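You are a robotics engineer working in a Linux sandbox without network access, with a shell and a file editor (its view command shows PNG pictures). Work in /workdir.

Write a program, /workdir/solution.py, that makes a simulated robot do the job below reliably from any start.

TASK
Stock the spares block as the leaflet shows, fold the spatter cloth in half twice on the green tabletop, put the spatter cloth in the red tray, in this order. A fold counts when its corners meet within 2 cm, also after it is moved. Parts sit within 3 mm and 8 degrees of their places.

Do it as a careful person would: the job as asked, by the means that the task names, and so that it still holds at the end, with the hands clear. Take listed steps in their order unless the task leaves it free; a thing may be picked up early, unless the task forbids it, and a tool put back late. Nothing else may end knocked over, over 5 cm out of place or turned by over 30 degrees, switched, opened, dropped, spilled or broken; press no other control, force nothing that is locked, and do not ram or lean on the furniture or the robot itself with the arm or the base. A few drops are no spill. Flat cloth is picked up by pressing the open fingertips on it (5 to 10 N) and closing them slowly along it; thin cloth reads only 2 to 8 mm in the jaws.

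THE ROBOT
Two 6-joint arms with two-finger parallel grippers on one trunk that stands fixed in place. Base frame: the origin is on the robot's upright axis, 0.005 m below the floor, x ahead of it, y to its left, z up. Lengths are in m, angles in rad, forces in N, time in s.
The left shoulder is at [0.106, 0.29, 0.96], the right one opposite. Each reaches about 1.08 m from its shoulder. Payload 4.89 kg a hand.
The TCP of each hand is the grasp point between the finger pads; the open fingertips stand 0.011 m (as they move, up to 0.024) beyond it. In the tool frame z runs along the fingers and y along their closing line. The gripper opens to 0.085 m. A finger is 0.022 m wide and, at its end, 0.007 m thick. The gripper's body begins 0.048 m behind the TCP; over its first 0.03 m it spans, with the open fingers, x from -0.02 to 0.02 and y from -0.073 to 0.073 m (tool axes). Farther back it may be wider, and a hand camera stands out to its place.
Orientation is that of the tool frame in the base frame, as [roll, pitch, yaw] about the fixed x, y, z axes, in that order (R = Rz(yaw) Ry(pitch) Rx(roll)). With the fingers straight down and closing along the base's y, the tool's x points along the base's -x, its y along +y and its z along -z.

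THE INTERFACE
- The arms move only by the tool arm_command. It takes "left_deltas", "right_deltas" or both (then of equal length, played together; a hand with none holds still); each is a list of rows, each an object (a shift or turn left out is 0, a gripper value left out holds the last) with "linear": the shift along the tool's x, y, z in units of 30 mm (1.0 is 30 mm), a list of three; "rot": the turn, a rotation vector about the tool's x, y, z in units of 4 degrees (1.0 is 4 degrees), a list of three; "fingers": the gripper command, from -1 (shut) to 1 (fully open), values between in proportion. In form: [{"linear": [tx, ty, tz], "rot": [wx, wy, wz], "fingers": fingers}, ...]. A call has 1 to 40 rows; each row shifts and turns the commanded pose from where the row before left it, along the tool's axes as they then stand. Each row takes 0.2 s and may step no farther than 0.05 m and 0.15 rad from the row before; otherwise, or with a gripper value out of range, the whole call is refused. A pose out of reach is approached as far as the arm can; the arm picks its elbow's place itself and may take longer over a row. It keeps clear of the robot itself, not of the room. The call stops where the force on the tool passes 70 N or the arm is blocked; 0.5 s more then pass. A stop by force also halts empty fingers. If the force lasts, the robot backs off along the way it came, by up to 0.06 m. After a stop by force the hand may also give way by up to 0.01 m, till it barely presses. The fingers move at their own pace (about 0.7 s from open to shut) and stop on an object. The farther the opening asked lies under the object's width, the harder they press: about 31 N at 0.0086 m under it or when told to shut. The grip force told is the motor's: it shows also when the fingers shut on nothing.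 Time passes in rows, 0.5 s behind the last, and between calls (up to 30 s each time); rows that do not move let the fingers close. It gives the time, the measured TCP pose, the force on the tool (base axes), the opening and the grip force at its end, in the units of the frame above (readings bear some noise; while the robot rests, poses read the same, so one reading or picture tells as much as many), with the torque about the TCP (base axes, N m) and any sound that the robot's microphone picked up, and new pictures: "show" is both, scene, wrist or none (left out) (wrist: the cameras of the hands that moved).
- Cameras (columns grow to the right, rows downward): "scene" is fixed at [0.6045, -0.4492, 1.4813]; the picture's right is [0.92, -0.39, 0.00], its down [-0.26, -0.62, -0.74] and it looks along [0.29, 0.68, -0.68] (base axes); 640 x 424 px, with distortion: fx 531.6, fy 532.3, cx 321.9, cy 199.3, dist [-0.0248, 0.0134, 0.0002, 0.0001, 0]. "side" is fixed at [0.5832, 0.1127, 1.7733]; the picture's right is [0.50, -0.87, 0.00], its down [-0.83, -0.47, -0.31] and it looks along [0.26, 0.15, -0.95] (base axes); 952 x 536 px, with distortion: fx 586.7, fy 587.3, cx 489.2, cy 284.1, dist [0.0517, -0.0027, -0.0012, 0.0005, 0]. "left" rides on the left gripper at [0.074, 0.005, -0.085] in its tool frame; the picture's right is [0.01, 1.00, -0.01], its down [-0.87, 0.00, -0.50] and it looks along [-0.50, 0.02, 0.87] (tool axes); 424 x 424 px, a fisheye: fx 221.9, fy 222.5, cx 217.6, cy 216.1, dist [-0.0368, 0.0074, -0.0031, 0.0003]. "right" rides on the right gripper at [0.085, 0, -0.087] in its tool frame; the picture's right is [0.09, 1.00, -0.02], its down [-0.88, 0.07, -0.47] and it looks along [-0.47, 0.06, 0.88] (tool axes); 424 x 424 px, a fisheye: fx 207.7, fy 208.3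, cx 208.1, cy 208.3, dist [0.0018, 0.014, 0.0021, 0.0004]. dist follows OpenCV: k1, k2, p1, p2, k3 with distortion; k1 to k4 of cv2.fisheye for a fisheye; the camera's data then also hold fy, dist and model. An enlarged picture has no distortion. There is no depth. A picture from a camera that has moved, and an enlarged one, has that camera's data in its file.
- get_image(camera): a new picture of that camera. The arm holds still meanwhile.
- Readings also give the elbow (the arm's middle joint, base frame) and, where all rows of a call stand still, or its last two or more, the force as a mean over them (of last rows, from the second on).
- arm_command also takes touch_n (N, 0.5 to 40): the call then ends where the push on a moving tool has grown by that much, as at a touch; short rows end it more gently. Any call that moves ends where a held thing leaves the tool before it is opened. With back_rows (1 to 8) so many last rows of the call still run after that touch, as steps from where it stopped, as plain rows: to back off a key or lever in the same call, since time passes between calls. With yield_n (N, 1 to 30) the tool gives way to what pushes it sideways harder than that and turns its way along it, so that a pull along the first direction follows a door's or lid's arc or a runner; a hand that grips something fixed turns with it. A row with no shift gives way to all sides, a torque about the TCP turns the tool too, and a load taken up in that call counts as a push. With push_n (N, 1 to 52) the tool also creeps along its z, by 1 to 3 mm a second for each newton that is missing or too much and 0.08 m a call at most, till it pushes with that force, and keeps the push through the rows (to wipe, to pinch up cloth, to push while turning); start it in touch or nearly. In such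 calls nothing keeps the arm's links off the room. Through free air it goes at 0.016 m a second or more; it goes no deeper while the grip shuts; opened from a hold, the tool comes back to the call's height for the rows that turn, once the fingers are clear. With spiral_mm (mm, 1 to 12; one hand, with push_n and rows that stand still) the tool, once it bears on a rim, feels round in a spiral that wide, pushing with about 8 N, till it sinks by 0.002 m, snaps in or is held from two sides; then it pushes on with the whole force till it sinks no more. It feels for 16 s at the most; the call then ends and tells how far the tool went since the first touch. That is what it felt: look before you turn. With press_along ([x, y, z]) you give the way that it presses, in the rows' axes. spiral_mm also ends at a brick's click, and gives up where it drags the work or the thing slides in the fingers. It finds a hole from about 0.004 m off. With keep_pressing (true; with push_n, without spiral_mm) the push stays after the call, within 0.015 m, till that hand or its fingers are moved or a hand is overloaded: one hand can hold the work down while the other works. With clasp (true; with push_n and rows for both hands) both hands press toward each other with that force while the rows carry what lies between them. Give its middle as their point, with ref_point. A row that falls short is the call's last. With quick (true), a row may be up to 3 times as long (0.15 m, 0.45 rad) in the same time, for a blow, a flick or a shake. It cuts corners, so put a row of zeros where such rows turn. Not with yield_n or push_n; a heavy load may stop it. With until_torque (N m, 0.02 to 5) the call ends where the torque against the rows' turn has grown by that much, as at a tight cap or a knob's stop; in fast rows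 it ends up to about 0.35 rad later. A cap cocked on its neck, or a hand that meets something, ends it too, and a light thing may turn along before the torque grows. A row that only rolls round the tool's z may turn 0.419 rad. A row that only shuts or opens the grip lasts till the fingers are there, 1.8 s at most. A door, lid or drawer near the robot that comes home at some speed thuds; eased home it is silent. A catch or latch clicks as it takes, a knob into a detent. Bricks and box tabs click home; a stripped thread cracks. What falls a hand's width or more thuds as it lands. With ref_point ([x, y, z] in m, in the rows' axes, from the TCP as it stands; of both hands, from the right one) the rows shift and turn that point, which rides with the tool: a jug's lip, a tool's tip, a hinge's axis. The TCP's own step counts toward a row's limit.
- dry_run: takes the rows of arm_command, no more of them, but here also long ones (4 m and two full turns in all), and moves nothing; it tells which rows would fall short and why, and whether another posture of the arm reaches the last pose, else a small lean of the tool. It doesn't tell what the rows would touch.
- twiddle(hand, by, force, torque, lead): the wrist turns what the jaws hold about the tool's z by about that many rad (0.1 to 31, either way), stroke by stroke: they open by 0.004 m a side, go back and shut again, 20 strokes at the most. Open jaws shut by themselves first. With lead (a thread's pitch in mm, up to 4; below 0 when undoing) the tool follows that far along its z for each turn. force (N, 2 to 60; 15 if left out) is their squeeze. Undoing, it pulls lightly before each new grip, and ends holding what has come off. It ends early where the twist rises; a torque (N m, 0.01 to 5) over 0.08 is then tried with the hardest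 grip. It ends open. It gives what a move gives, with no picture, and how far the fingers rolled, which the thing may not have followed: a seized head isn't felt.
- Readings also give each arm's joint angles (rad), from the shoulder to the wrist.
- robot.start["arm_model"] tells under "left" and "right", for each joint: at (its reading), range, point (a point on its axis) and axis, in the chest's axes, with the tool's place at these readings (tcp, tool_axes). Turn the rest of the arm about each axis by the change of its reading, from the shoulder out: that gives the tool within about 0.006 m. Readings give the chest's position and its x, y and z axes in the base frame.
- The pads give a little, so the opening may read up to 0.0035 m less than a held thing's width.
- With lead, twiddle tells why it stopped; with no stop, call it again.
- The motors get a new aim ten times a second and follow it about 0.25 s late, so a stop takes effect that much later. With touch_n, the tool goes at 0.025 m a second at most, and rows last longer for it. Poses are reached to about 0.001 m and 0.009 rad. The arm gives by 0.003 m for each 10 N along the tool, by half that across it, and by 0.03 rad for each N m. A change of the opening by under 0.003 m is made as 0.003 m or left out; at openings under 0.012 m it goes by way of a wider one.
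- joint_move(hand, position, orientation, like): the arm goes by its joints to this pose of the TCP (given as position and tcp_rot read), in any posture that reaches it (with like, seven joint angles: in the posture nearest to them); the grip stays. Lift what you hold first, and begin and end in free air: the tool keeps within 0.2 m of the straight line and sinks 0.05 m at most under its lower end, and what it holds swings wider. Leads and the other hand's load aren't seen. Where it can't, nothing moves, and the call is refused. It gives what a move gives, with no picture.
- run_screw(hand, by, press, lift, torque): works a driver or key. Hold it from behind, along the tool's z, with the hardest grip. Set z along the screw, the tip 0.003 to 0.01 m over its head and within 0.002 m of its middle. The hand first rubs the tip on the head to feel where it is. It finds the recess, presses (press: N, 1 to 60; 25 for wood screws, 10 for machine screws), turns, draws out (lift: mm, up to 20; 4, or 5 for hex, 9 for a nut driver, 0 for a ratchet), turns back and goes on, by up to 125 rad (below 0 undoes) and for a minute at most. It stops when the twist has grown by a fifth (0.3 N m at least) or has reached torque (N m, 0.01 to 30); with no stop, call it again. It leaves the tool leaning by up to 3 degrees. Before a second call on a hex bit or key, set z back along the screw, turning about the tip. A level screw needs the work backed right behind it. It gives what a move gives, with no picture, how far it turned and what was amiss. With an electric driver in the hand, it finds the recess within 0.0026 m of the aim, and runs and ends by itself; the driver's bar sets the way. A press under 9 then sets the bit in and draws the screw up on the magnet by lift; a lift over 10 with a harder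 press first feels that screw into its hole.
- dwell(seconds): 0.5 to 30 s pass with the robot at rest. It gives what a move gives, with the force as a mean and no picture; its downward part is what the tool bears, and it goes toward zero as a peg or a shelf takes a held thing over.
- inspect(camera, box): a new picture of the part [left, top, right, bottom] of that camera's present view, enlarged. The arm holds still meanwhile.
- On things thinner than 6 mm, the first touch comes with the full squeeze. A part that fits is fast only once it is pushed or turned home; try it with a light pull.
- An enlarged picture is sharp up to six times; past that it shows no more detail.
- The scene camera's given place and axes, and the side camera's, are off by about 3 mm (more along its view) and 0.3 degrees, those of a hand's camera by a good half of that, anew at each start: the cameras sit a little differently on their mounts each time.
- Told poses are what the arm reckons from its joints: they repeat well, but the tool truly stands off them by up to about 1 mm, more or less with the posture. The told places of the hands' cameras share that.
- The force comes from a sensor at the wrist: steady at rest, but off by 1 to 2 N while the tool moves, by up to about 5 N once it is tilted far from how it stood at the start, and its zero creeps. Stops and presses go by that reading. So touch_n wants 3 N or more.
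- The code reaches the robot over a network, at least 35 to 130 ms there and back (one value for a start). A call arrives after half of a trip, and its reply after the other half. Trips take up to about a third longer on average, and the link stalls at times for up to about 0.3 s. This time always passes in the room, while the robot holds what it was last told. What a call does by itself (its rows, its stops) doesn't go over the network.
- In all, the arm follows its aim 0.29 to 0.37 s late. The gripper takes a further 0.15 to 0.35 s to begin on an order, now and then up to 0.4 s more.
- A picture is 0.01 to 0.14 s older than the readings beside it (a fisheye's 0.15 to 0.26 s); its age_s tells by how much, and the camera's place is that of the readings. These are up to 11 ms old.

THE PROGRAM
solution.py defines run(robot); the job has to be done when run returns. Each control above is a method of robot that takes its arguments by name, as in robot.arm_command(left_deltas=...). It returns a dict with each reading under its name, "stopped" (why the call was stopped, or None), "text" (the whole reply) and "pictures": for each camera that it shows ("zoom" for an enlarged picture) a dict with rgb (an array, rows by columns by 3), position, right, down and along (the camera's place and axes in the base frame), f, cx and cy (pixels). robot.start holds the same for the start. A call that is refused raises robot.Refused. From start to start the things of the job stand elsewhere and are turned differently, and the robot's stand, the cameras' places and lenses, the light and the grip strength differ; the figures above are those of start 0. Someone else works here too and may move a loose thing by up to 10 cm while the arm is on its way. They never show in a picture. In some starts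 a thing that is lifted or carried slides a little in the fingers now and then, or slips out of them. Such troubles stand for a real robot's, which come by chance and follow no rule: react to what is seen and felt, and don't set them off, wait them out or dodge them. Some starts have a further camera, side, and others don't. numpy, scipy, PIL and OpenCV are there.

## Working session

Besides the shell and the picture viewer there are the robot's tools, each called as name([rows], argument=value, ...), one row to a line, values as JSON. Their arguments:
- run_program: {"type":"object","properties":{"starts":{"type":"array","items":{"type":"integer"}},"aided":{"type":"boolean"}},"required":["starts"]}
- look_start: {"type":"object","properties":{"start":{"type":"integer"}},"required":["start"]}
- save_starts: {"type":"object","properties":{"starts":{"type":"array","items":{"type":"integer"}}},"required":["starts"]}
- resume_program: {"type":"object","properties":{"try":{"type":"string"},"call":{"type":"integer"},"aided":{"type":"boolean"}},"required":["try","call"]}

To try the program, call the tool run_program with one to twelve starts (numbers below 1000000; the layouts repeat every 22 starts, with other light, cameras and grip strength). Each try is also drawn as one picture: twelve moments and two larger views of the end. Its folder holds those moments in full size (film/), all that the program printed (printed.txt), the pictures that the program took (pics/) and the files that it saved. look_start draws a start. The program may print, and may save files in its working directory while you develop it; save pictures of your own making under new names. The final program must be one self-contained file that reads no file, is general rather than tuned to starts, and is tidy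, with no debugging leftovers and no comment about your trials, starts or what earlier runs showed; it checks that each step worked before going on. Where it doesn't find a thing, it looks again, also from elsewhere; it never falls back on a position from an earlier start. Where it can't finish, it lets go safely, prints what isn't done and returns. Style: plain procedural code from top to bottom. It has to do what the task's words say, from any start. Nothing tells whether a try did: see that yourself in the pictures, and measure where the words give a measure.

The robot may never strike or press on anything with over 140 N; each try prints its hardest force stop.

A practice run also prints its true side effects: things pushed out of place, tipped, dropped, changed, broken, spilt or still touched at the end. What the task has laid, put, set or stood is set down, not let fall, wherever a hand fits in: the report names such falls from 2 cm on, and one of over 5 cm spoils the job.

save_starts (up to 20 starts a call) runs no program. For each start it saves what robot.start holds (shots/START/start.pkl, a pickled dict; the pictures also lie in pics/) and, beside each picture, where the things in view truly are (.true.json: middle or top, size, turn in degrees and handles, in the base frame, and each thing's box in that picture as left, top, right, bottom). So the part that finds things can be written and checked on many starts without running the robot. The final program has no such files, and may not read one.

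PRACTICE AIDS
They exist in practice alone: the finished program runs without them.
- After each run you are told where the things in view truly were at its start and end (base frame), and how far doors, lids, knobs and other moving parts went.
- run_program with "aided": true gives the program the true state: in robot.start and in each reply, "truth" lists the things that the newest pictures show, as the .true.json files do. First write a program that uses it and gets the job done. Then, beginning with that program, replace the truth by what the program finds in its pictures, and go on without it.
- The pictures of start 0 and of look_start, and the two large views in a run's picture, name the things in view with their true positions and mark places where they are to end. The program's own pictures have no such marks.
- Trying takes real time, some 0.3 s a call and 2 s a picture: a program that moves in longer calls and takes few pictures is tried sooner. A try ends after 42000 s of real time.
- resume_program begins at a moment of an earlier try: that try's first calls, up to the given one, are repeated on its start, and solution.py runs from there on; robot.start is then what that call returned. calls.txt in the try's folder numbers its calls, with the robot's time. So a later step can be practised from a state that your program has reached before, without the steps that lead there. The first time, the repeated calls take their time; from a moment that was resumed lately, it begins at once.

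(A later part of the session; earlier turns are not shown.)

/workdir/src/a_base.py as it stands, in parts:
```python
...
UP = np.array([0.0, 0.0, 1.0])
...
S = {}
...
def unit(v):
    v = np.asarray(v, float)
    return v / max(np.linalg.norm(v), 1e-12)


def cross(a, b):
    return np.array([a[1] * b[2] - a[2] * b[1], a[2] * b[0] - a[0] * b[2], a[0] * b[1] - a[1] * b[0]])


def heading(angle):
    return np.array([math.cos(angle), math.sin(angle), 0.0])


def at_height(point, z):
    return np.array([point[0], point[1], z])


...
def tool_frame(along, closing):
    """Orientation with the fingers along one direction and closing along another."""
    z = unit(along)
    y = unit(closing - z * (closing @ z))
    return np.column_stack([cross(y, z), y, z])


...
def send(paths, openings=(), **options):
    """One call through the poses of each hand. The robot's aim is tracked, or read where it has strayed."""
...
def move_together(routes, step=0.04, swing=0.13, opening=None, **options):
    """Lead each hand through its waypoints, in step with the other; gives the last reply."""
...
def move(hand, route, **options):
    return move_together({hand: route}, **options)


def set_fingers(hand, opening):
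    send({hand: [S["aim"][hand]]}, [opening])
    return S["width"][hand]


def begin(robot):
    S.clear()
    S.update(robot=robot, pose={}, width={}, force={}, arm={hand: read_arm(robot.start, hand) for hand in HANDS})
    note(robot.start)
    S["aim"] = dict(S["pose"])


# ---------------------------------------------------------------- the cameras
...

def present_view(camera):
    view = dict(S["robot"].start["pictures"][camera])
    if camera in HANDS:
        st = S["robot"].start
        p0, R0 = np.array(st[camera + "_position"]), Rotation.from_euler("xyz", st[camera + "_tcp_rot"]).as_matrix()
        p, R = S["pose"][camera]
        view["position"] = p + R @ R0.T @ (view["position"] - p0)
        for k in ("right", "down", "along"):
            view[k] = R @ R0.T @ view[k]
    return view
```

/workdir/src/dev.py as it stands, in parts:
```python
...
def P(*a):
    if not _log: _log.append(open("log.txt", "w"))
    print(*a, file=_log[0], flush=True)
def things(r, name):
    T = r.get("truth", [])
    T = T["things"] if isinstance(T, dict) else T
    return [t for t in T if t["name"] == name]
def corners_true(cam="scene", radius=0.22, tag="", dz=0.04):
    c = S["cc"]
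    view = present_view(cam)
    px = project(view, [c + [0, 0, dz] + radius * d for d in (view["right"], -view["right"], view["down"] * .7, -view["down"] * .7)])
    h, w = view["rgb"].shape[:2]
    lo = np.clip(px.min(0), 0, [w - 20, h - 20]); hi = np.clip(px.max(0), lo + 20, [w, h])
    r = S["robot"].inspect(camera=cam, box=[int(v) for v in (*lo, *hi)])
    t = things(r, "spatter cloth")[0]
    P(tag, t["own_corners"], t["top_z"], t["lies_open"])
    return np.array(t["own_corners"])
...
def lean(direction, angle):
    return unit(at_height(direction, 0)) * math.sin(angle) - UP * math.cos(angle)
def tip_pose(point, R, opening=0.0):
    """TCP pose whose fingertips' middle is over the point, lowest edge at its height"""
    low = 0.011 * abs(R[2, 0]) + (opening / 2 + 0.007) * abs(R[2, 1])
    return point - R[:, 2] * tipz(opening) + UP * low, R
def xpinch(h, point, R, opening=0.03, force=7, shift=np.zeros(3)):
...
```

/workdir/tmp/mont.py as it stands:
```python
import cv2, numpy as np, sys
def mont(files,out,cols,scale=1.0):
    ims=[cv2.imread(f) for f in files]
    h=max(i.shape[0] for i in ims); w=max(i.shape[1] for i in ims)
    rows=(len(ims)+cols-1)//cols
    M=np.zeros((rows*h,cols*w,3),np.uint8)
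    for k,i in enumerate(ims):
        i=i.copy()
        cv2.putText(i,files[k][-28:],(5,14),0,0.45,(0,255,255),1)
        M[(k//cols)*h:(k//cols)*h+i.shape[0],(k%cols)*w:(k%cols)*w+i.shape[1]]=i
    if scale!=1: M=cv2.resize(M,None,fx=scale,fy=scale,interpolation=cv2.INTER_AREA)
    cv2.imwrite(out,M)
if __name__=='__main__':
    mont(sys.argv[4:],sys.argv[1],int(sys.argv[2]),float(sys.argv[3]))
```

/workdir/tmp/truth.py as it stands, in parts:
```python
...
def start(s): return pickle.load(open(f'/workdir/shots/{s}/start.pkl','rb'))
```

```bash
cd /workdir; for k in 3 2 1; do d=$(./last $k); echo $d; cat $d/log.txt | cut -c1-230; done; python3 tmp/mont.py tmp/m.png 5 0.6 $(./last 3)/pics/*zoom.png $(./last 2)/pics/*zoom.png $(./last 1)/pics/*zoom.png
```

```text
/workdir/runs/007_start0
left (np.float64(0.04621376496930518), -0.04215513904875411)
touch [-0.0002 -0.0007  0.0015] [-0.3  0.3  1. ]
pinched [-0.0007 -0.0124  0.0019] [-0.3  2.7  6.2] 0.0015 None 8.8
right (np.float64(0.011174699347075268), 0.38207333383502023)
touch [-0.0001  0.0002  0.0019] [ 0.  -0.1  1.5]
pinched [0.0024 0.0117 0.0012] [-0.3 -1.4  7.1] 0.0015 None 17.2
pinched [[0.665, 0.23, 0.746], [0.64, -0.049, 0.747], [0.931, -0.025, 0.745], [0.943, 0.161, 0.746]] 0.769 0.93
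None {'left': 0.0015, 'right': 0.0015} {'left': array([-0.2,  1.4,  0.3]), 'right': array([0. , 1.7, 0.5])}
 [[0.664, 0.23, 0.746], [0.64, -0.049, 0.747], [0.79, -0.026, 0.855], [0.802, 0.194, 0.852]] 0.863 0.52
None {'left': 0.003, 'right': 0.0019} {'left': array([ -1.4, -14.3,   4.8]), 'right': array([ 2. , 18.4,  1.1])}
 [[0.664, 0.23, 0.746], [0.64, -0.048, 0.747], [0.65, -0.022, 0.753], [0.67, 0.208, 0.749]] 0.762 0.45
open [[0.66, 0.23, 0.746], [0.639, -0.048, 0.746], [0.646, -0.039, 0.75], [0.66, 0.217, 0.749]] 0.761 0.46
end [[0.66, 0.23, 0.746], [0.639, -0.048, 0.746], [0.644, -0.046, 0.751], [0.669, 0.215, 0.752]] 0.761 0.47
gaps [ 0.009 -0.015  0.006] [0.005 0.002 0.005]
/workdir/runs/007_start22
left (np.float64(0.02756932142466484), 1.5447500147654945)
touch [ 0.0004 -0.0002  0.0019] [-0.7 -0.8  3. ]
pinched [-0.0113  0.0009  0.0022] [ 1.3 -1.4  6.7] 0.0021 None 9.3
right (np.float64(-0.0006433208010149238), -1.2078815397258056)
touch [-0.0005  0.0002  0.0013] [ 0.1 -0.1  0.8]
pinched [-0.0126  0.0009  0.0014] [2.7 0.2 7.1] 0.0012 None 24.0
pinched [[0.662, 0.23, 0.746], [0.638, -0.048, 0.747], [0.904, -0.057, 0.745], [0.931, 0.179, 0.746]] 0.759 0.93
None {'left': 0.0021, 'right': 0.0007} {'left': array([-0.2, -0.6,  0.4]), 'right': array([0.5, 0.4, 0.1])}
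 [[0.662, 0.23, 0.746], [0.637, -0.048, 0.747], [0.801, -0.053, 0.85], [0.817, 0.18, 0.85]] 0.874 0.56
None {'left': 0.0021, 'right': 0.0005} {'left': array([-0.4, -4.7,  1.7]), 'right': array([ 1.7,  5.3, -0.5])}
 [[0.656, 0.228, 0.746], [0.636, -0.046, 0.747], [0.687, -0.041, 0.749], [0.697, 0.186, 0.749]] 0.773 0.45
open [[0.647, 0.226, 0.746], [0.633, -0.046, 0.745], [0.689, -0.05, 0.749], [0.692, 0.18, 0.748]] 0.76 0.48
end [[0.644, 0.227, 0.746], [0.633, -0.046, 0.747], [0.689, -0.047, 0.749], [0.692, 0.188, 0.748]] 0.764 0.48
gaps [ 0.048 -0.039  0.002] [ 0.056 -0.001  0.002]
/workdir/runs/007_start44
left (np.float64(0.02531381551701062), 0.7455410372387358)
touch [-0.0002  0.0001  0.002 ] [-0.1 -0.3  1. ]
pinched [-0.0089 -0.0072  0.0024] [1.4 0.4 6.4] 0.0024 None 9.3
right (np.float64(-0.007126926604831607), -0.40475178401743245)
touch [-0.0076 -0.0008  0.0118] [-0.2 -0.5  0.5]
pinched [-0.0146  0.008   0.0015] [ 0.3 -2.4  8.1] 0.0 None 22.8
pinched [[0.662, 0.229, 0.747], [0.639, -0.05, 0.747], [0.907, -0.033, 0.745], [0.927, 0.169, 0.746]] 0.771 0.91
None {'left': 0.0024, 'right': 0.0} {'left': array([ 0.4, -0.1, -0.5]), 'right': array([-0.1,  0.9,  0.9])}
 [[0.631, 0.228, 0.747], [0.651, -0.051, 0.747], [0.921, 0.025, 0.746], [0.806, 0.19, 0.843]] 0.871 0.75
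None {'left': 0.0024, 'right': 0.0} {'left': array([0.4, 0.5, 1.5]), 'right': array([-0.4,  2. ,  2.1])}
 [[0.605, 0.226, 0.746], [0.66, -0.046, 0.747], [0.865, 0.093, 0.746], [0.694, 0.219, 0.749]] 0.778 0.61
open [[0.597, 0.215, 0.744], [0.66, -0.047, 0.747], [0.864, 0.094, 0.746], [0.691, 0.223, 0.75]] 0.779 0.6
end [[0.594, 0.214, 0.74], [0.661, -0.048, 0.747], [0.862, 0.096, 0.746], [0.686, 0.228, 0.749]] 0.788 0.6
gaps [0.092 0.014 0.009] [ 0.201  0.144 -0.001]
```

View /workdir/tmp/m.png

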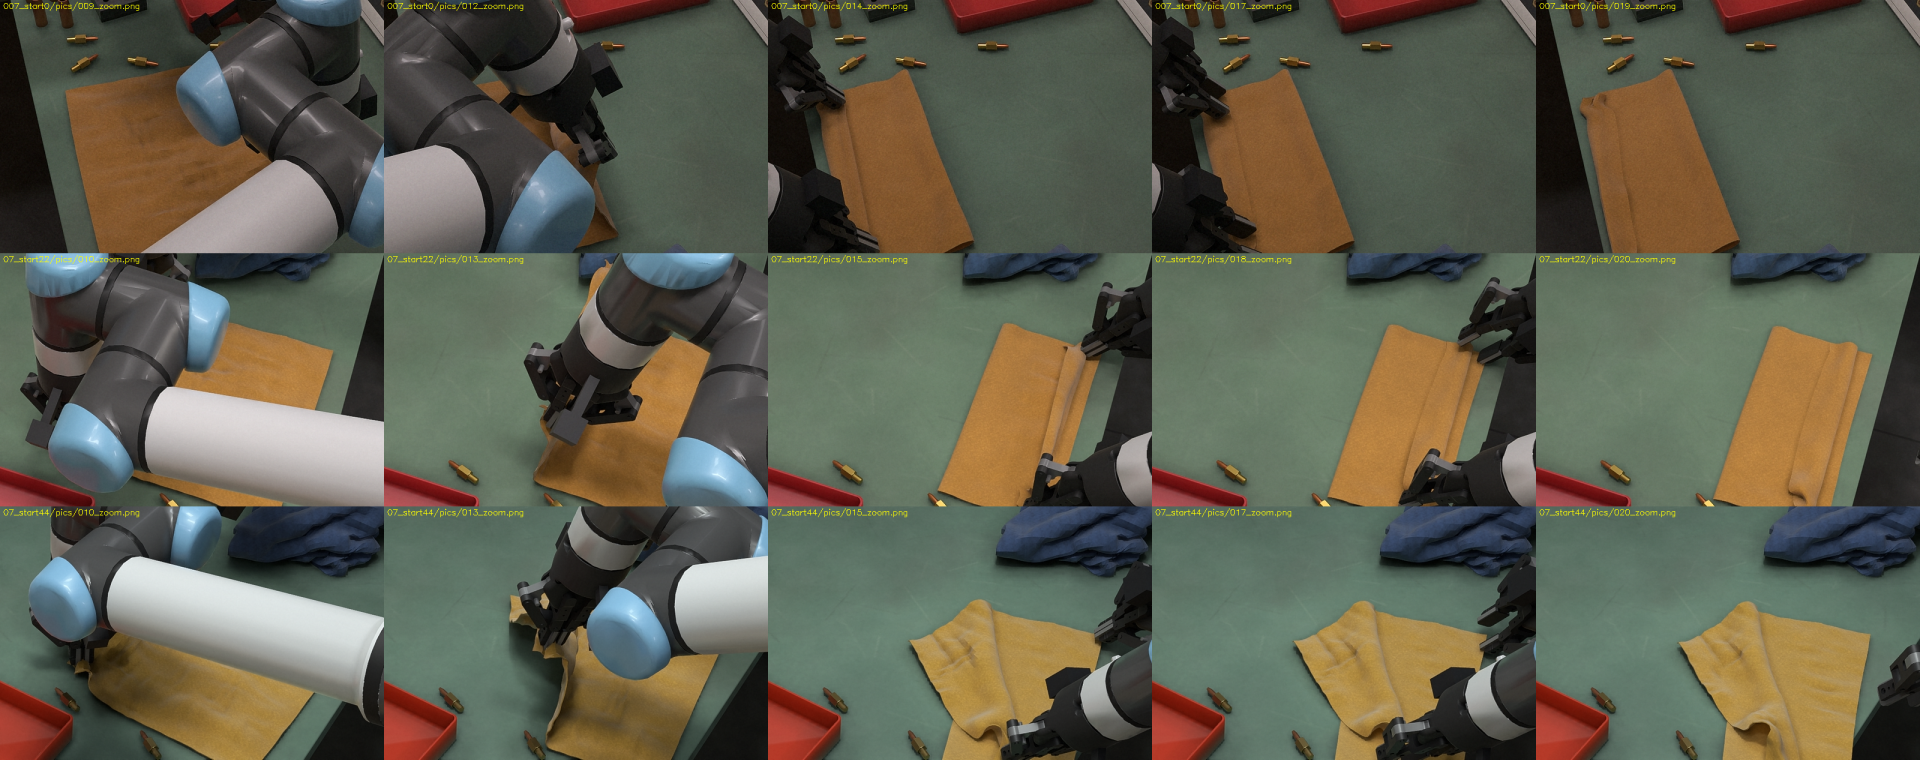

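```bash
cd /workdir
sed -i 's/P(tag, t\["own_corners"\], t\["top_z"\], t\["lies_open"\])/P(tag, str(t["own_corners"]).replace("0.", "."), t["top_z"], t["lies_open"], "| outline", str([c[:2] for c in t["corners"]]).replace("0.", ".")); S["outline"] = np.array(t["corners"])/' src/dev.py
cat > src/x4.py <<'E'

def run(robot):
    begin(robot)
    zt = 0.745
    S["cc"] = np.array([0.72, 0.1, zt])
    D = tool_frame(-UP, np.array([0, 1.0, 0]))
    move("right", [(np.array([0.5, -0.3, 1.0]), D)])
    C = corners_true(tag="start")
    O = S["outline"]; O[:, 2] = zt
    O = O[np.argsort(O[:, 1])]
    a, b = O[:2].mean(0), O[2:].mean(0)
    d = unit(b - a); e = cross(UP, d)
    h = "left"
    R = tool_frame(lean(d, 0.3), -e)
    P(R[:, 0])
    xpinch(h, a + d * 0.004, R, opening=0.03)
    a = S["aim"][h][0] + R[:, 2] * 0.024
    corners_true(tag="pinched")
    def pose(t):
        s = (1 - math.cos(t * math.pi)) / 2
        R = tool_frame(lean(-d, -0.3 * (1 - s) + s * 0.6), -e)
        return a + (b + UP * 0.012 - d * 0.004 - a) * s + UP * 0.11 * math.sin(t * math.pi) - R[:, 2] * 0.024, R
    for lo, hi in ((0, 0.25), (0.25, 0.5), (0.5, 0.75), (0.75, 1)):
        r = move(h, [pose(t) for t in np.linspace(lo, hi, 6)[1:]])
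        P(r["stopped"], S["width"][h], S["force"][h])
        corners_true()
    set_fingers(h, 0.05)
    corners_true(tag="open")
    move(h, [(S["aim"][h][0] - S["aim"][h][1][:, 2] * 0.04 + d * 0.01, S["aim"][h][1]), (S["aim"][h][0] - S["aim"][h][1][:, 2] * 0.2, S["aim"][h][1])], step=0.02)
    corners_true(tag="end")
    corners_true("side", tag="end")
E
cat src/a_base.py src/dev.py src/x4.py > solution.py
```

```text
(no output)
```

resume_program(try="007_start0", call=15, aided=true)

```text
start 0: the program crashed; ended at 32 s after 1 calls; force stops 0; side effects: none; picture: runs/008_start0/film.png
truly, at the start (base frame, m): spares block middle [0.782, 0.428, 0.768], turned -89.0 degrees; gas nozzle middle [0.697, 0.427, 0.77], turned 29.0 degrees; contact tip middle [0.712, 0.316, 0.751], turned 72.0 degrees; gas nozzle middle [0.663, 0.437, 0.77], turned 27.0 degrees; contact tip middle [0.703, 0.269, 0.751], turned 111.0 degrees; gas nozzle middle [0.666, 0.379, 0.77], turned 136.0 degrees; contact tip middle [0.897, 0.223, 0.751], turned 66.0 degrees; gas nozzle middle [0.701, 0.361, 0.77], turned 2.0 degrees; contact tip middle [0.778, 0.238, 0.751], turned 54.0 degrees; spatter cloth middle [0.795, 0.078, 0.746], its own corners [[0.662, 0.23, 0.746], [0.636, -0.047, 0.747], [0.929, -0.058, 0.746], [0.948, 0.186, 0.746]], 96% lying open; green tabletop top [0.943, -0.328, 0.745], turned -93.0 degrees; red tray top [0.978, 0.371, 0.749], turned -94.0 degrees; black paint tin middle [0.504, 0.686, 0.805], turned 22.0 degrees; blue work t-shirt middle [0.759, -0.35, 0.767], its own corners (two of the hem, then the upper outer ends) [[0.843, -0.156, 0.746], [0.759, -0.292, 0.746], [0.872, -0.389, 0.757], [0.841, -0.227, 0.761]], the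 middle of its top edge [0.765, -0.512, 0.786], 23% lying open; jig star knob middle [0.448, 0.794, 0.756], turned 154.0 degrees; flanged bronze bush middle [0.562, 0.801, 0.757], turned 23.0 degrees
truly, at the end (base frame, m): spares block middle [0.782, 0.428, 0.768], turned -89.0 degrees; gas nozzle middle [0.697, 0.427, 0.77], turned 29.0 degrees; contact tip middle [0.712, 0.316, 0.751], turned 72.0 degrees; gas nozzle middle [0.663, 0.437, 0.77], turned 27.0 degrees; contact tip middle [0.703, 0.269, 0.751], turned 111.0 degrees; gas nozzle middle [0.666, 0.379, 0.77], turned 136.0 degrees; contact tip middle [0.897, 0.223, 0.751], turned 66.0 degrees; gas nozzle middle [0.701, 0.361, 0.77], turned 2.0 degrees; contact tip middle [0.778, 0.238, 0.751], turned 54.0 degrees; spatter cloth middle [0.689, 0.087, 0.748], its own corners [[0.66, 0.23, 0.746], [0.639, -0.048, 0.746], [0.644, -0.046, 0.751], [0.669, 0.215, 0.752]], 47% lying open; green tabletop top [0.943, -0.328, 0.745], turned -93.0 degrees; red tray top [0.978, 0.371, 0.749], turned -94.0 degrees; blue work t-shirt middle [0.759, -0.35, 0.767], its own corners (two of the hem, then the upper outer ends) [[0.843, -0.156, 0.746], [0.759, -0.292, 0.746], [0.872, -0.389, 0.757], [0.841, -0.227, 0.761]], the middle of its top edge [0.765, -0.512, 0.786], 23% lying open
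Traceback (most recent call last):
  File "solution.py", line 279, in run
    C = corners_true(tag="start")
  File "solution.py", line 245, in corners_true
    view = present_view(cam)
  File "solution.py", line 224, in present_view
    view = dict(S["robot"].start["pictures"][camera])
                ~~~~~~~~~~~~~~~~~~~~~~~~~~~~^^^^^^^^
KeyError: 'scene'
```

```bash
cd /workdir; d=$(./last); echo $d; cat $d/log.txt | cut -c1-230;  python3 tmp/mont.py tmp/m.png 3 0.7 $d/pics/*zoom.png
```

```text
/workdir/runs/008_start0cat: /workdir/runs/008_start0/log.txt: No such file or directory
```

View /workdir/tmp/m.png

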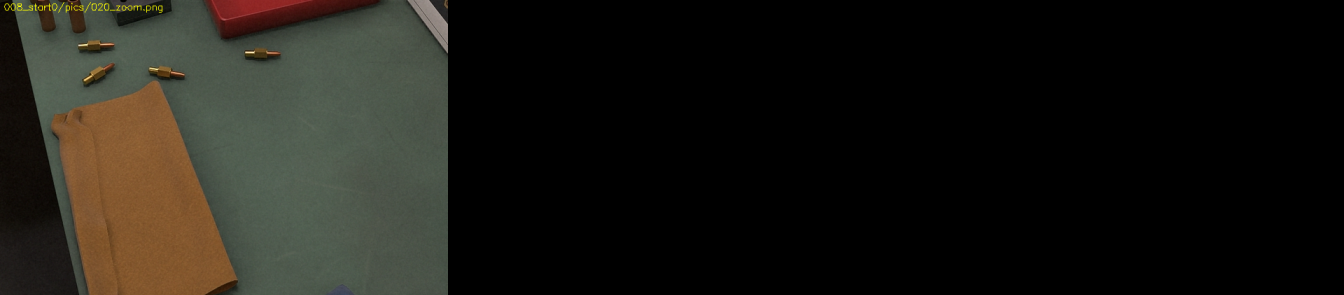

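```bash
cd /workdir && python3 - <<'E'
s=open('src/a_base.py').read()
i=s.index('def present_view(')
s=s[:i]+'''def present_view(camera):
    """The data of a camera as it stands now."""
    if camera not in S["cameras"]:
        picture = S["robot"].get_image(camera=camera)["pictures"][camera]
        S["cameras"][camera] = (picture, S["pose"].get(camera))
    picture, pose = S["cameras"][camera]
    if pose is None:
        return picture
    p, R = S["pose"][camera]
    change = R @ pose[1].T
    return dict(picture, position=p + change @ (picture["position"] - pose[0]),
                **{key: change @ picture[key] for key in ("right", "down", "along")})
'''
s=s.replace('''    S["aim"] = dict(S["pose"])
''','''    S["aim"] = dict(S["pose"])
    S["cameras"] = {name: (picture, S["pose"].get(name)) for name, picture in robot.start["pictures"].items()}
''')
open('src/a_base.py','w').write(s)
E
cat src/a_base.py src/dev.py src/x4.py > solution.py
```

```text
(no output)
```

resume_program(try="007_start0", call=15, aided=true)

```text
start 0: the program ran to its end; ended at 54 s after 21 calls; force stops 0; side effects: none; picture: runs/009_start0/film.png
truly, at the start (base frame, m): spares block middle [0.782, 0.428, 0.768], turned -89.0 degrees; gas nozzle middle [0.697, 0.427, 0.77], turned 29.0 degrees; contact tip middle [0.712, 0.316, 0.751], turned 72.0 degrees; gas nozzle middle [0.663, 0.437, 0.77], turned 27.0 degrees; contact tip middle [0.703, 0.269, 0.751], turned 111.0 degrees; gas nozzle middle [0.666, 0.379, 0.77], turned 136.0 degrees; contact tip middle [0.897, 0.223, 0.751], turned 66.0 degrees; gas nozzle middle [0.701, 0.361, 0.77], turned 2.0 degrees; contact tip middle [0.778, 0.238, 0.751], turned 54.0 degrees; spatter cloth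 middle [0.795, 0.078, 0.746], its own corners [[0.662, 0.23, 0.746], [0.636, -0.047, 0.747], [0.929, -0.058, 0.746], [0.948, 0.186, 0.746]], 96% lying open; green tabletop top [0.943, -0.328, 0.745], turned -93.0 degrees; red tray top [0.978, 0.371, 0.749], turned -94.0 degrees; black paint tin middle [0.504, 0.686, 0.805], turned 22.0 degrees; blue work t-shirt middle [0.759, -0.35, 0.767], its own corners (two of the hem, then the upper outer ends) [[0.843, -0.156, 0.746], [0.759, -0.292, 0.746], [0.872, -0.389, 0.757], [0.841, -0.227, 0.761]], the middle of its top edge [0.765, -0.512, 0.786], 23% lying open; jig star knob middle [0.448, 0.794, 0.756], turned 154.0 degrees; flanged bronze bush middle [0.562, 0.801, 0.757], turned 23.0 degrees
truly, at the end (base frame, m): spares block middle [0.782, 0.428, 0.768], turned -89.0 degrees; gas nozzle middle [0.697, 0.427, 0.77], turned 29.0 degrees; contact tip middle [0.712, 0.316, 0.751], turned 72.0 degrees; gas nozzle middle [0.663, 0.437, 0.77], turned 27.0 degrees; contact tip middle [0.703, 0.269, 0.751], turned 111.0 degrees; gas nozzle middle [0.666, 0.379, 0.77], turned 136.0 degrees; contact tip middle [0.897, 0.223, 0.751], turned 66.0 degrees; gas nozzle middle [0.701, 0.361, 0.77], turned 2.0 degrees; contact tip middle [0.778, 0.238, 0.751], turned 54.0 degrees; spatter cloth middle [0.691, 0.086, 0.748], its own corners [[0.66, 0.23, 0.746], [0.65, -0.049, 0.746], [0.657, -0.048, 0.749], [0.669, 0.215, 0.752]], 46% lying open; green tabletop top [0.943, -0.328, 0.745], turned -93.0 degrees; red tray top [0.978, 0.371, 0.749], turned -94.0 degrees; red tray middle [0.978, 0.371, 0.763], turned -94.0 degrees; blue work t-shirt middle [0.759, -0.35, 0.767], its own corners (two of the hem, then the upper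 outer ends) [[0.843, -0.156, 0.746], [0.759, -0.292, 0.746], [0.872, -0.389, 0.757], [0.841, -0.227, 0.761]], the middle of its top edge [0.765, -0.512, 0.786], 23% lying open; water bottle middle [0.869, 0.695, 0.881], turned -29.0 degrees; black paint tin middle [0.504, 0.686, 0.805], turned 22.0 degrees
```

```bash
cd /workdir; d=$(./last); echo $d; cat $d/log.txt | cut -c1-230;  python3 tmp/mont.py tmp/m.png 4 0.6 $(ls $d/pics/*zoom.png | tail -n +2 | head -8)
```

```text
/workdir/runs/009_start0
start [[.66, .23, .746], [.639, -.048, .746], [.644, -.046, .751], [.669, .215, .752]] 0.761 0.47 | outline [[.616, -.046], [.751, -.056], [.763, .22], [.647, .224]]
[0.075  0.9524 0.2955]
touch [0.0006 0.0001 0.0007] [-0.7  0.2  0.7]
pinched [0.0015 0.0012 0.0003] [-0.8 -1.3  7. ] 0.0 None 42.0
pinched [[.66, .23, .746], [.651, -.049, .746], [.659, -.048, .751], [.669, .215, .752]] 0.761 0.46 | outline [[.63, -.051], [.756, -.054], [.763, .22], [.647, .224]]
stopped in row 3 (left hand): the held thing left the tool; the commanded pose is now the measured one 0.0 [-0.4  0.4 -0.3]
 [[.66, .23, .746], [.65, -.049, .746], [.657, -.048, .749], [.669, .215, .752]] 0.761 0.46 | outline [[.629, -.051], [.756, -.054], [.763, .22], [.647, .224]]
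None 0.0 [0.5 0.  0.4]
 [[.66, .23, .746], [.65, -.049, .746], [.657, -.048, .749], [.669, .215, .752]] 0.761 0.46 | outline [[.629, -.051], [.756, -.054], [.763, .22], [.647, .224]]
None 0.0 [-1.   0.2  1.1]
 [[.66, .23, .746], [.65, -.049, .746], [.657, -.048, .749], [.669, .215, .752]] 0.761 0.46 | outline [[.629, -.051], [.756, -.054], [.763, .22], [.647, .224]]
None 0.0 [-0.8  0.7  0.8]
 [[.66, .23, .746], [.65, -.049, .746], [.657, -.048, .749], [.669, .215, .752]] 0.761 0.46 | outline [[.629, -.051], [.756, -.054], [.763, .22], [.647, .224]]
open [[.66, .23, .746], [.65, -.049, .746], [.657, -.048, .749], [.669, .215, .752]] 0.761 0.46 | outline [[.629, -.051], [.756, -.054], [.763, .22], [.647, .224]]
end [[.66, .23, .746], [.65, -.049, .746], [.657, -.048, .749], [.669, .215, .752]] 0.761 0.46 | outline [[.629, -.051], [.756, -.054], [.763, .22], [.647, .224]]
end [[.66, .23, .746], [.65, -.049, .746], [.657, -.048, .749], [.669, .215, .752]] 0.761 0.46 | outline [[.629, -.051], [.756, -.054], [.763, .22], [.647, .224]]
```

View /workdir/tmp/m.png

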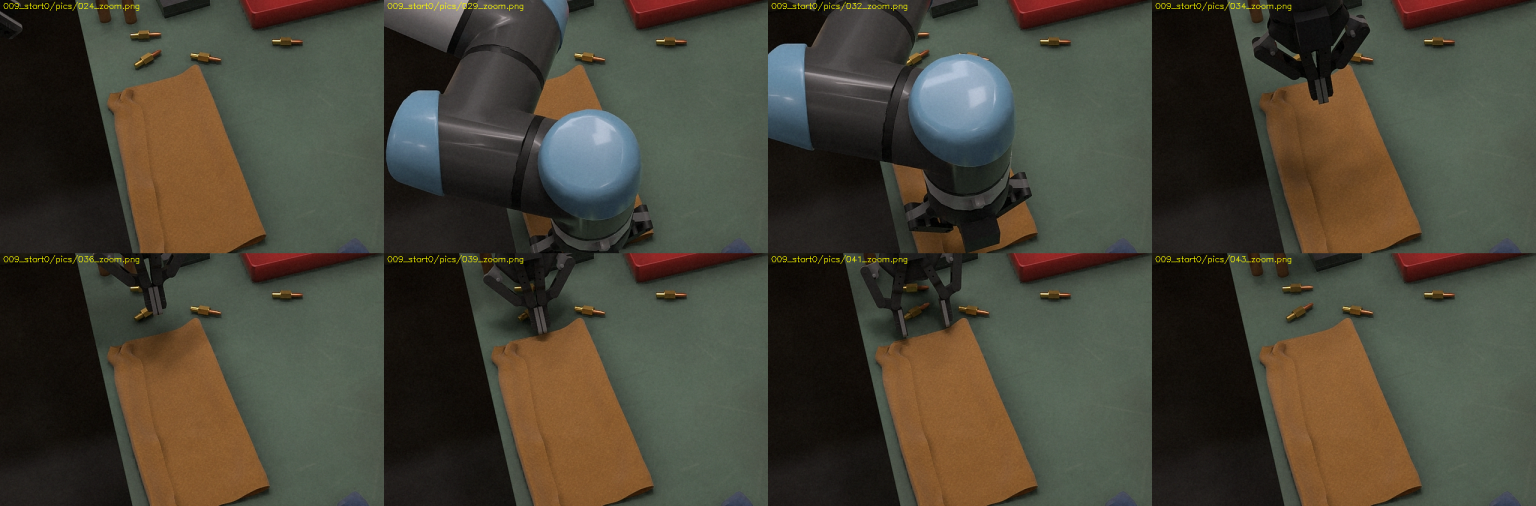

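```bash
cd /workdir
cat > src/x5.py <<'E'

def run(robot):
    begin(robot)
    var = {215.6: 0}.get(robot.start["pictures"]["left"]["f"], 1)
    tab = things(robot.start, "green tabletop")[0]
    zt = tab["top"][2]
    n = heading(math.radians(tab["yaw"] + 90)); front = n @ tab["top"] - 0.345
    C = np.array(things(robot.start, "spatter cloth")[0]["own_corners"]); C[:, 2] = zt
    S["cc"] = C.mean(0) - n * 0.1
    pairs = {"left": (0, 3), "right": (1, 2)}
    e = unit(C[0] - C[1]); d = cross(e, UP)
    W = np.linalg.norm(C[0] - C[1]); L = 0.293
    G = {}
    for h, (i, j) in pairs.items():
        inw = -e if h == "left" else e
        tilt = [0.4, 0.1][var]
        R = tool_frame(lean(d, tilt), e)
        xpinch(h, C[i] + inw * 0.024 + d * 0.018, R, shift=inw * [0.0, 0.013][var])
    corners_true(tag="pinched")
    e = cross(UP, n)
    mid = (C[0] + C[1]) / 2; mid += n * (front + 0.04 - n @ mid); mid -= e * 0.04
    def pose(h, x, z, tilt=0.5):
        R = tool_frame(lean(n, tilt), e)
        return mid + e * (W / 2 - 0.025) * (1 if h == "left" else -1) + n * x + UP * z - R[:, 2] * 0.024, R
    def go(pts, tag, **k):
        r = move_together({h: [pose(h, *p) for p in pts] for h in pairs}, **k)
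        P(r["stopped"], S["width"], S["force"])
        return corners_true(tag=tag, dz=pts[-1][1] / 2, radius=0.25)
    go([(0.14, 0.1), (0.16, 0.25), (0.14, L + 0.02), (0.0, L + 0.02)], "hang", step=0.02, show="wrist")
    go([(0.0, L - 0.015), (0.04, L - 0.035), (0.08, L - 0.075)], "touch", step=0.012)
    C1 = go([(0.15, L - 0.15)], "half", step=0.012, show="wrist")
    C1 = go([(0.09, 0.12), (0.045, 0.085)], "back", step=0.012, show="wrist")
    mid = at_height((C1[2] + C1[3]) / 2, zt); e = unit(at_height(C1[3] - C1[2], 0)); n = cross(e, UP)
    go([(0.025, 0.04), (0.018, 0.012)], "down", step=0.012, show="wrist")
    send({h: [S["aim"][h]] for h in pairs}, [0.03])
    corners_true(tag="open")
    move_together({h: [(S["aim"][h][0] - S["aim"][h][1][:, 2] * 0.04, S["aim"][h][1]), (S["aim"][h][0] - S["aim"][h][1][:, 2] * 0.2, S["aim"][h][1])] for h in pairs}, step=0.02)
    C2 = corners_true(tag="end")
    P("gaps", C2[3] - C2[0], C2[2] - C2[1])
E
cat src/a_base.py src/dev.py src/x5.py > solution.py
```

```text
(no output)
```

run_program(starts=[16,38], aided=true)

```text
start 16: the program ran to its end; ended at 56 s after 21 calls; force stops 0; side effects: none; picture: runs/010_start16/film.png
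truly, at the start (base frame, m): spares block middle [0.74, 0.445, 0.756], turned -80.0 degrees; gas nozzle middle [0.694, 0.599, 0.759], turned 132.0 degrees; contact tip middle [0.632, 0.348, 0.739], turned 108.0 degrees; gas nozzle middle [0.637, 0.388, 0.759], turned 160.0 degrees; contact tip middle [0.678, 0.291, 0.739], turned 105.0 degrees; gas nozzle middle [0.612, 0.255, 0.759], turned -161.0 degrees; contact tip middle [0.818, 0.295, 0.739], turned 73.0 degrees; gas nozzle middle [0.644, 0.514, 0.759], turned -138.0 degrees; contact tip middle [0.746, 0.287, 0.739], turned 85.0 degrees; spatter cloth middle [0.855, 0.124, 0.735], its own corners [[0.706, 0.261, 0.734], [0.711, -0.018, 0.735], [1.004, 0.003, 0.734], [0.996, 0.247, 0.734]], 97% lying open; green tabletop top [0.922, -0.259, 0.733], turned -91.0 degrees; red tray top [0.927, 0.425, 0.737], turned -87.0 degrees; spacer sleeve middle [0.461, 0.858, 0.75], turned 49.0 degrees; flanged bronze bush middle [0.568, 0.892, 0.747], turned 41.0 degrees; flanged bronze bush middle [0.485, 0.906, 0.747], turned -49.0 degrees
truly, at the end (base frame, m): spares block middle [0.74, 0.445, 0.756], turned -80.0 degrees; gas nozzle middle [0.694, 0.599, 0.759], turned 132.0 degrees; contact tip middle [0.632, 0.348, 0.739], turned 108.0 degrees; gas nozzle middle [0.637, 0.388, 0.759], turned 160.0 degrees; contact tip middle [0.678, 0.291, 0.739], turned 105.0 degrees; gas nozzle middle [0.612, 0.255, 0.759], turned -161.0 degrees; contact tip middle [0.818, 0.295, 0.739], turned 73.0 degrees; gas nozzle middle [0.644, 0.514, 0.759], turned -138.0 degrees; contact tip middle [0.746, 0.287, 0.739], turned 85.0 degrees; spatter cloth middle [0.692, 0.19, 0.752], its own corners [[0.667, 0.304, 0.739], [0.633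, 0.191, 0.76], [0.703, 0.095, 0.734], [0.662, 0.25, 0.735]], 27% lying open; green tabletop top [0.922, -0.259, 0.733], turned -91.0 degrees; red tray top [0.927, 0.425, 0.737], turned -87.0 degrees; blue work t-shirt middle [0.739, -0.287, 0.756], its own corners (two of the hem, then the upper outer ends) [[0.815, -0.09, 0.735], [0.737, -0.229, 0.735], [0.854, -0.322, 0.746], [0.816, -0.162, 0.749]], the middle of its top edge [0.752, -0.449, 0.774], 23% lying open; red tray middle [0.927, 0.425, 0.75], turned -87.0 degrees

start 38: the program ran to its end; ended at 40 s after 21 calls; force stops 0; side effects: none; picture: runs/010_start38/film.png
truly, at the start (base frame, m): spares block middle [0.74, 0.445, 0.756], turned -80.0 degrees; gas nozzle middle [0.694, 0.599, 0.759], turned 132.0 degrees; contact tip middle [0.632, 0.348, 0.739], turned 108.0 degrees; gas nozzle middle [0.637, 0.388, 0.759], turned 160.0 degrees; contact tip middle [0.678, 0.291, 0.739], turned 105.0 degrees; gas nozzle middle [0.612, 0.255, 0.759], turned -161.0 degrees; contact tip middle [0.818, 0.295, 0.739], turned 73.0 degrees; gas nozzle middle [0.644, 0.514, 0.759], turned -138.0 degrees; contact tip middle [0.746, 0.287, 0.739], turned 85.0 degrees; spatter cloth middle [0.855, 0.124, 0.735], its own corners [[0.706, 0.261, 0.734], [0.711, -0.018, 0.735], [1.004, 0.003, 0.734], [0.996, 0.247, 0.734]], 97% lying open; green tabletop top [0.922, -0.259, 0.733], turned -91.0 degrees; red tray top [0.927, 0.425, 0.737], turned -87.0 degrees; blue work t-shirt middle [0.739, -0.287, 0.756], its own corners (two of the hem, then the upper outer ends) [[0.815, -0.09, 0.735], [0.737, -0.229, 0.735], [0.854, -0.322, 0.746], [0.816, -0.161, 0.749]], the middle of its top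 edge [0.752, -0.449, 0.774], 23% lying open; spacer sleeve middle [0.461, 0.858, 0.75], turned 49.0 degrees
truly, at the end (base frame, m): spares block middle [0.74, 0.445, 0.756], turned -80.0 degrees; gas nozzle middle [0.694, 0.599, 0.759], turned 132.0 degrees; contact tip middle [0.632, 0.348, 0.739], turned 108.0 degrees; gas nozzle middle [0.637, 0.388, 0.759], turned 160.0 degrees; contact tip middle [0.678, 0.291, 0.739], turned 105.0 degrees; gas nozzle middle [0.612, 0.255, 0.759], turned -161.0 degrees; contact tip middle [0.818, 0.295, 0.739], turned 73.0 degrees; gas nozzle middle [0.644, 0.514, 0.759], turned -138.0 degrees; contact tip middle [0.746, 0.287, 0.739], turned 85.0 degrees; spatter cloth middle [0.686, 0.188, 0.751], its own corners [[0.63, 0.272, 0.739], [0.609, 0.242, 0.747], [0.782, 0.086, 0.734], [0.616, 0.267, 0.747]], 33% lying open; green tabletop top [0.922, -0.259, 0.733], turned -91.0 degrees; red tray top [0.927, 0.425, 0.737], turned -87.0 degrees; blue work t-shirt middle [0.739, -0.287, 0.756], its own corners (two of the hem, then the upper outer ends) [[0.815, -0.09, 0.735], [0.737, -0.229, 0.735], [0.854, -0.322, 0.746], [0.816, -0.161, 0.749]], the middle of its top edge [0.752, -0.449, 0.774], 23% lying open
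```

```bash
cd /workdir; for k in 2 1; do d=$(./last $k); echo $d; cat $d/log.txt | cut -c1-230; done; python3 tmp/mont.py tmp/m.png 4 0.65 $(ls $(./last 2)/pics/*zoom.png | sed 7d) $(ls $(./last 2)/pics/*left.png | tail -3|head -1) $(ls $(./last 1)/pics/*zoom.png | sed -n '2p;4p;8p') $(ls $(./last 1)/pics/*left.png | tail -2|head -1)
```

```text
/workdir/runs/010_start16
touch [0.0006 0.0002 0.0008] [ 1.4 -0.6  2.2]
pinched [0.0009 0.0004 0.0011] [-0.1 -0.2  7.8] 0.002 None 23.7
touch [-0.0001  0.0003  0.0018] [0.2 0.6 2.2]
pinched [0.0019 0.001  0.0026] [0.8 1.7 1. ] 0.0 stopped in row 11 (right hand): the held thing left the tool; the commanded pose is now the measured one 32.3
pinched [[.705, .237, .734], [.704, -.007, .736], [.987, .002, .734], [.983, .262, .734]] 0.748 0.93 | outline [[.704, -.007], [.987, .002], [.983, .262], [.705, .237]]
None {'left': 0.002, 'right': 0.0} {'left': array([ 1.3, -0.9,  0.5]), 'right': array([1.8, 0.4, 0.5])}
hang [[.604, .198, 1.04], [.576, .249, .81], [.707, .098, .734], [.572, .255, .8]] 1.05 0.18 | outline [[.637, .099], [.707, .098], [.663, .249], [.572, .255]]
None {'left': 0.002, 'right': 0.0} {'left': array([ 1. , -0.3,  0.8]), 'right': array([1.6, 0.1, 0.2])}
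touch [[.685, .197, .946], [.641, .233, .736], [.703, .094, .734], [.672, .264, .734]] 0.953 0.2 | outline [[.703, .094], [.743, .233], [.672, .264], [.589, .119]]
None {'left': 0.002, 'right': 0.0} {'left': array([ 1.9, -0.6,  1.6]), 'right': array([1.5, 0.6, 0.3])}
half [[.755, .195, .871], [.633, .193, .756], [.702, .094, .734], [.673, .262, .745]] 0.878 0.26 | outline [[.702, .094], [.791, .205], [.673, .262], [.587, .132]]
None {'left': 0.002, 'right': 0.0} {'left': array([ 1.5, -0.8,  0.9]), 'right': array([1.5, 0.5, 0.7])}
back [[.65, .197, .812], [.634, .193, .758], [.702, .094, .734], [.673, .26, .747]] 0.823 0.24 | outline [[.702, .094], [.765, .235], [.673, .26], [.59, .118]]
None {'left': 0.002, 'right': 0.0} {'left': array([ 2.4,  0.8, 12.4]), 'right': array([1.6, 0.3, 0.6])}
down [[.666, .291, .745], [.633, .193, .758], [.703, .095, .734], [.663, .252, .735]] 0.793 0.27 | outline [[.703, .095], [.779, .244], [.689, .303], [.59, .118]]
open [[.668, .303, .744], [.634, .191, .76], [.703, .095, .734], [.662, .249, .736]] 0.793 0.27 | outline [[.703, .095], [.779, .244], [.668, .303], [.59, .118]]
end [[.667, .304, .739], [.633, .191, .76], [.703, .095, .734], [.662, .25, .735]] 0.792 0.27 | outline [[.703, .095], [.779, .244], [.667, .304], [.59, .118]]
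gaps [-0.005 -0.054 -0.004] [ 0.07  -0.096 -0.026]
/workdir/runs/010_start38
touch [-0.0002  0.0002  0.0015] [0.1 0.  1.3]
pinched [ 0.001  -0.0134  0.0017] [-0.2 -0.3  6.2] 0.0019 None 8.6
touch [-0.0002 -0.0003  0.0016] [-0.3 -0.3  1.3]
pinched [-0.      0.0119  0.0019] [ 0.6 -2.1  6.3] 0.0 None 15.8
pinched [[.707, .224, .734], [.71, -.011, .736], [.999, .003, .734], [.987, .258, .734]] 0.753 0.94 | outline [[.71, -.011], [.999, .003], [.987, .258], [.707, .224]]
stopped in row 3 (right hand): the held thing left the tool; the commanded pose is now the measured one {'left': 0.0019, 'right': 0.0} {'left': array([ 0.3, -0.8,  0.6]), 'right': array([-0.1, -0.1, -0.8])}
hang [[.725, .212, .772], [.711, -.013, .735], [1.0, .003, .734], [.987, .258, .734]] 0.78 0.92 | outline [[.711, -.013], [1.0, .003], [.987, .258], [.725, .212]]
None {'left': 0.0019, 'right': 0.0} {'left': array([ 0.3, -1. ,  0.9]), 'right': array([-0.1, -0.5, -1. ])}
touch [[.689, .197, .942], [.618, .241, .753], [.781, .086, .734], [.617, .266, .753]] 0.952 0.28 | outline [[.781, .086], [.706, .248], [.617, .266], [.621, .132]]
None {'left': 0.0019, 'right': 0.0} {'left': array([ 0.4, -1.1,  1.3]), 'right': array([ 0.2, -0.3, -0.7])}
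half [[.758, .196, .867], [.625, .242, .756], [.781, .086, .734], [.623, .264, .756]] 0.877 0.31 | outline [[.781, .086], [.784, .213], [.623, .264], [.62, .131]]
None {'left': 0.0019, 'right': 0.0} {'left': array([ 0.6, -1.1,  1.4]), 'right': array([ 0.5, -0.4, -1.8])}
back [[.653, .197, .809], [.622, .242, .754], [.781, .086, .734], [.62, .263, .754]] 0.819 0.29 | outline [[.781, .086], [.752, .22], [.62, .263], [.62, .131]]
None {'left': 0.0019, 'right': 0.0} {'left': array([ 3.1,  5.3, 27.6]), 'right': array([ 0.1,  0.4, -1.7])}
down [[.625, .26, .747], [.608, .242, .747], [.782, .086, .734], [.619, .264, .748]] 0.805 0.32 | outline [[.656, .104], [.782, .086], [.743, .243], [.619, .264]]
open [[.63, .271, .739], [.609, .242, .747], [.782, .086, .734], [.616, .267, .747]] 0.802 0.32 | outline [[.643, .112], [.782, .086], [.738, .248], [.616, .267]]
end [[.63, .272, .739], [.609, .242, .747], [.782, .086, .734], [.616, .267, .747]] 0.802 0.33 | outline [[.643, .112], [.782, .086], [.738, .248], [.616, .267]]
gaps [-0.014 -0.005  0.008] [ 0.173 -0.156 -0.013]
```

View /workdir/tmp/m.png

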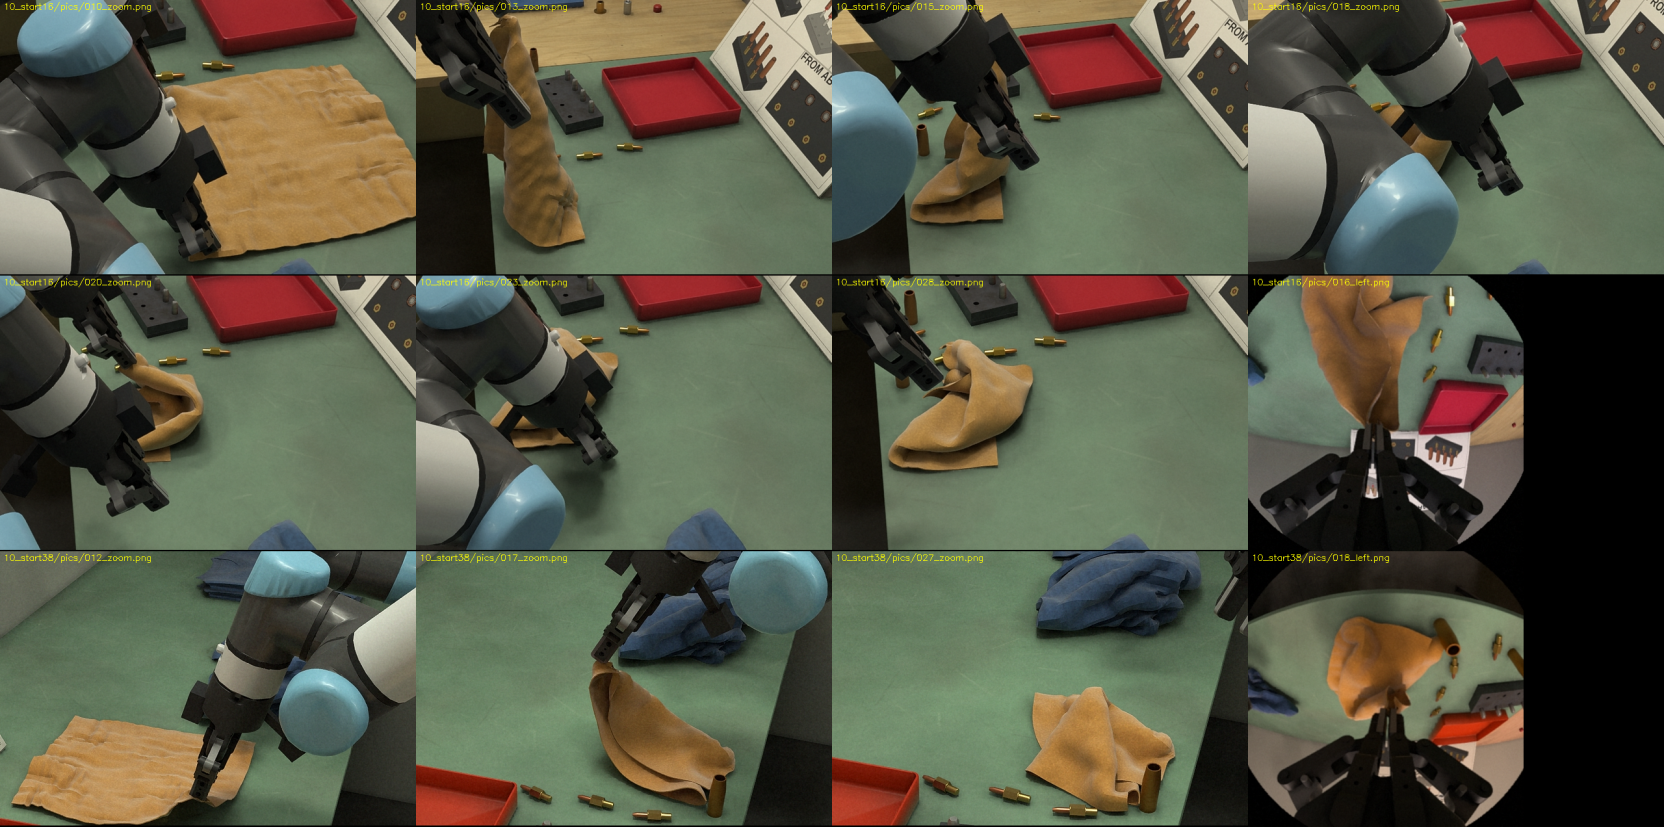

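```bash
cd /workdir && cat > src/x6.py <<'E'

def run(robot):
    begin(robot)
    var = {221.9: 0, 208.4: 1}.get(robot.start["pictures"]["left"]["f"], 2)
    zt = things(robot.start, "green tabletop")[0]["top"][2]
    C = np.array(things(robot.start, "spatter cloth")[0]["own_corners"])
    S["cc"] = C.mean(0)
    k = 0
    for opening, force, tilt in [(0.03, 7, 0.3), (0.04, 7, 0.3), (0.05, 7, 0.3), (0.04, 7, 0.0), (0.04, 7, 0.55), (0.04, 4, 0.3), (0.04, 12, 0.3)]:
        for h, i, j, m in (("left", 0, 1, 3), ("right", 1, 0, 2)):
            C[:, 2] = zt
            inw, d = unit(C[j] - C[i]), unit(C[m] - C[i])
            sg = 1 if h == "left" else -1
            if var == 0:    # along the edge
                closing, point, fwd = -inw * sg, C[i] + inw * (opening / 2 + 0.008) + d * 0.02, d
            elif var == 1:  # across the diagonal, ridge runs out at the corner
                fwd = unit(inw + d); closing = cross(UP, fwd); point = C[i] + fwd * (opening / 2 + 0.02)
            else:           # along the edge, outer finger half off the cloth
                closing, point, fwd = -inw * sg, C[i] + inw * (opening / 2 - 0.004) + d * 0.02, d
            R = tool_frame(lean(fwd, tilt), closing)
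            p = tip_pose(point, R, opening)[0]
            move(h, [(p + UP * 0.05, R), (p + UP * 0.012, R)], opening=opening)
            move(h, [(p - UP * 0.006, R)], step=0.003, touch_n=4)
            ops = [opening] * 3 + list(np.arange(opening - 0.004, 0.0119, -0.004)) + [0] * 3
            r = send({h: [S["aim"][h]] * len(ops)}, ops, push_n=force, press_along=(R.T @ -UP).tolist())
            w0, dz, st = S["width"][h], (S["pose"][h][0] - p)[2], r["stopped"]
            q = S["aim"][h][0]
            r = move(h, [(q + UP * 0.04 + d * 0.01, R)], step=0.015)
            z = robot.inspect(camera=h, box=[130, 150, 300, 320])
            c = np.array(things(z, "spatter cloth")[0]["own_corners"])[i] - (S["pose"][h][0] + R[:, 2] * 0.024)
            P(h, opening, force, tilt, "dz %.1f" % (dz * 1000), "w", w0, S["width"][h], "corner", np.round(R.T @ c * 1000), (st or "")[:18], (r["stopped"] or "")[:18])
            move(h, [(q + UP * 0.005, R)], step=0.015)
            set_fingers(h, opening)
            move(h, [(q + UP * 0.08, R)])
            C = np.array(things(robot.get_image(camera=h), "spatter cloth")[0]["own_corners"])
E
cat src/a_base.py src/dev.py src/x6.py > solution.py
```

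```text
(no output)
```

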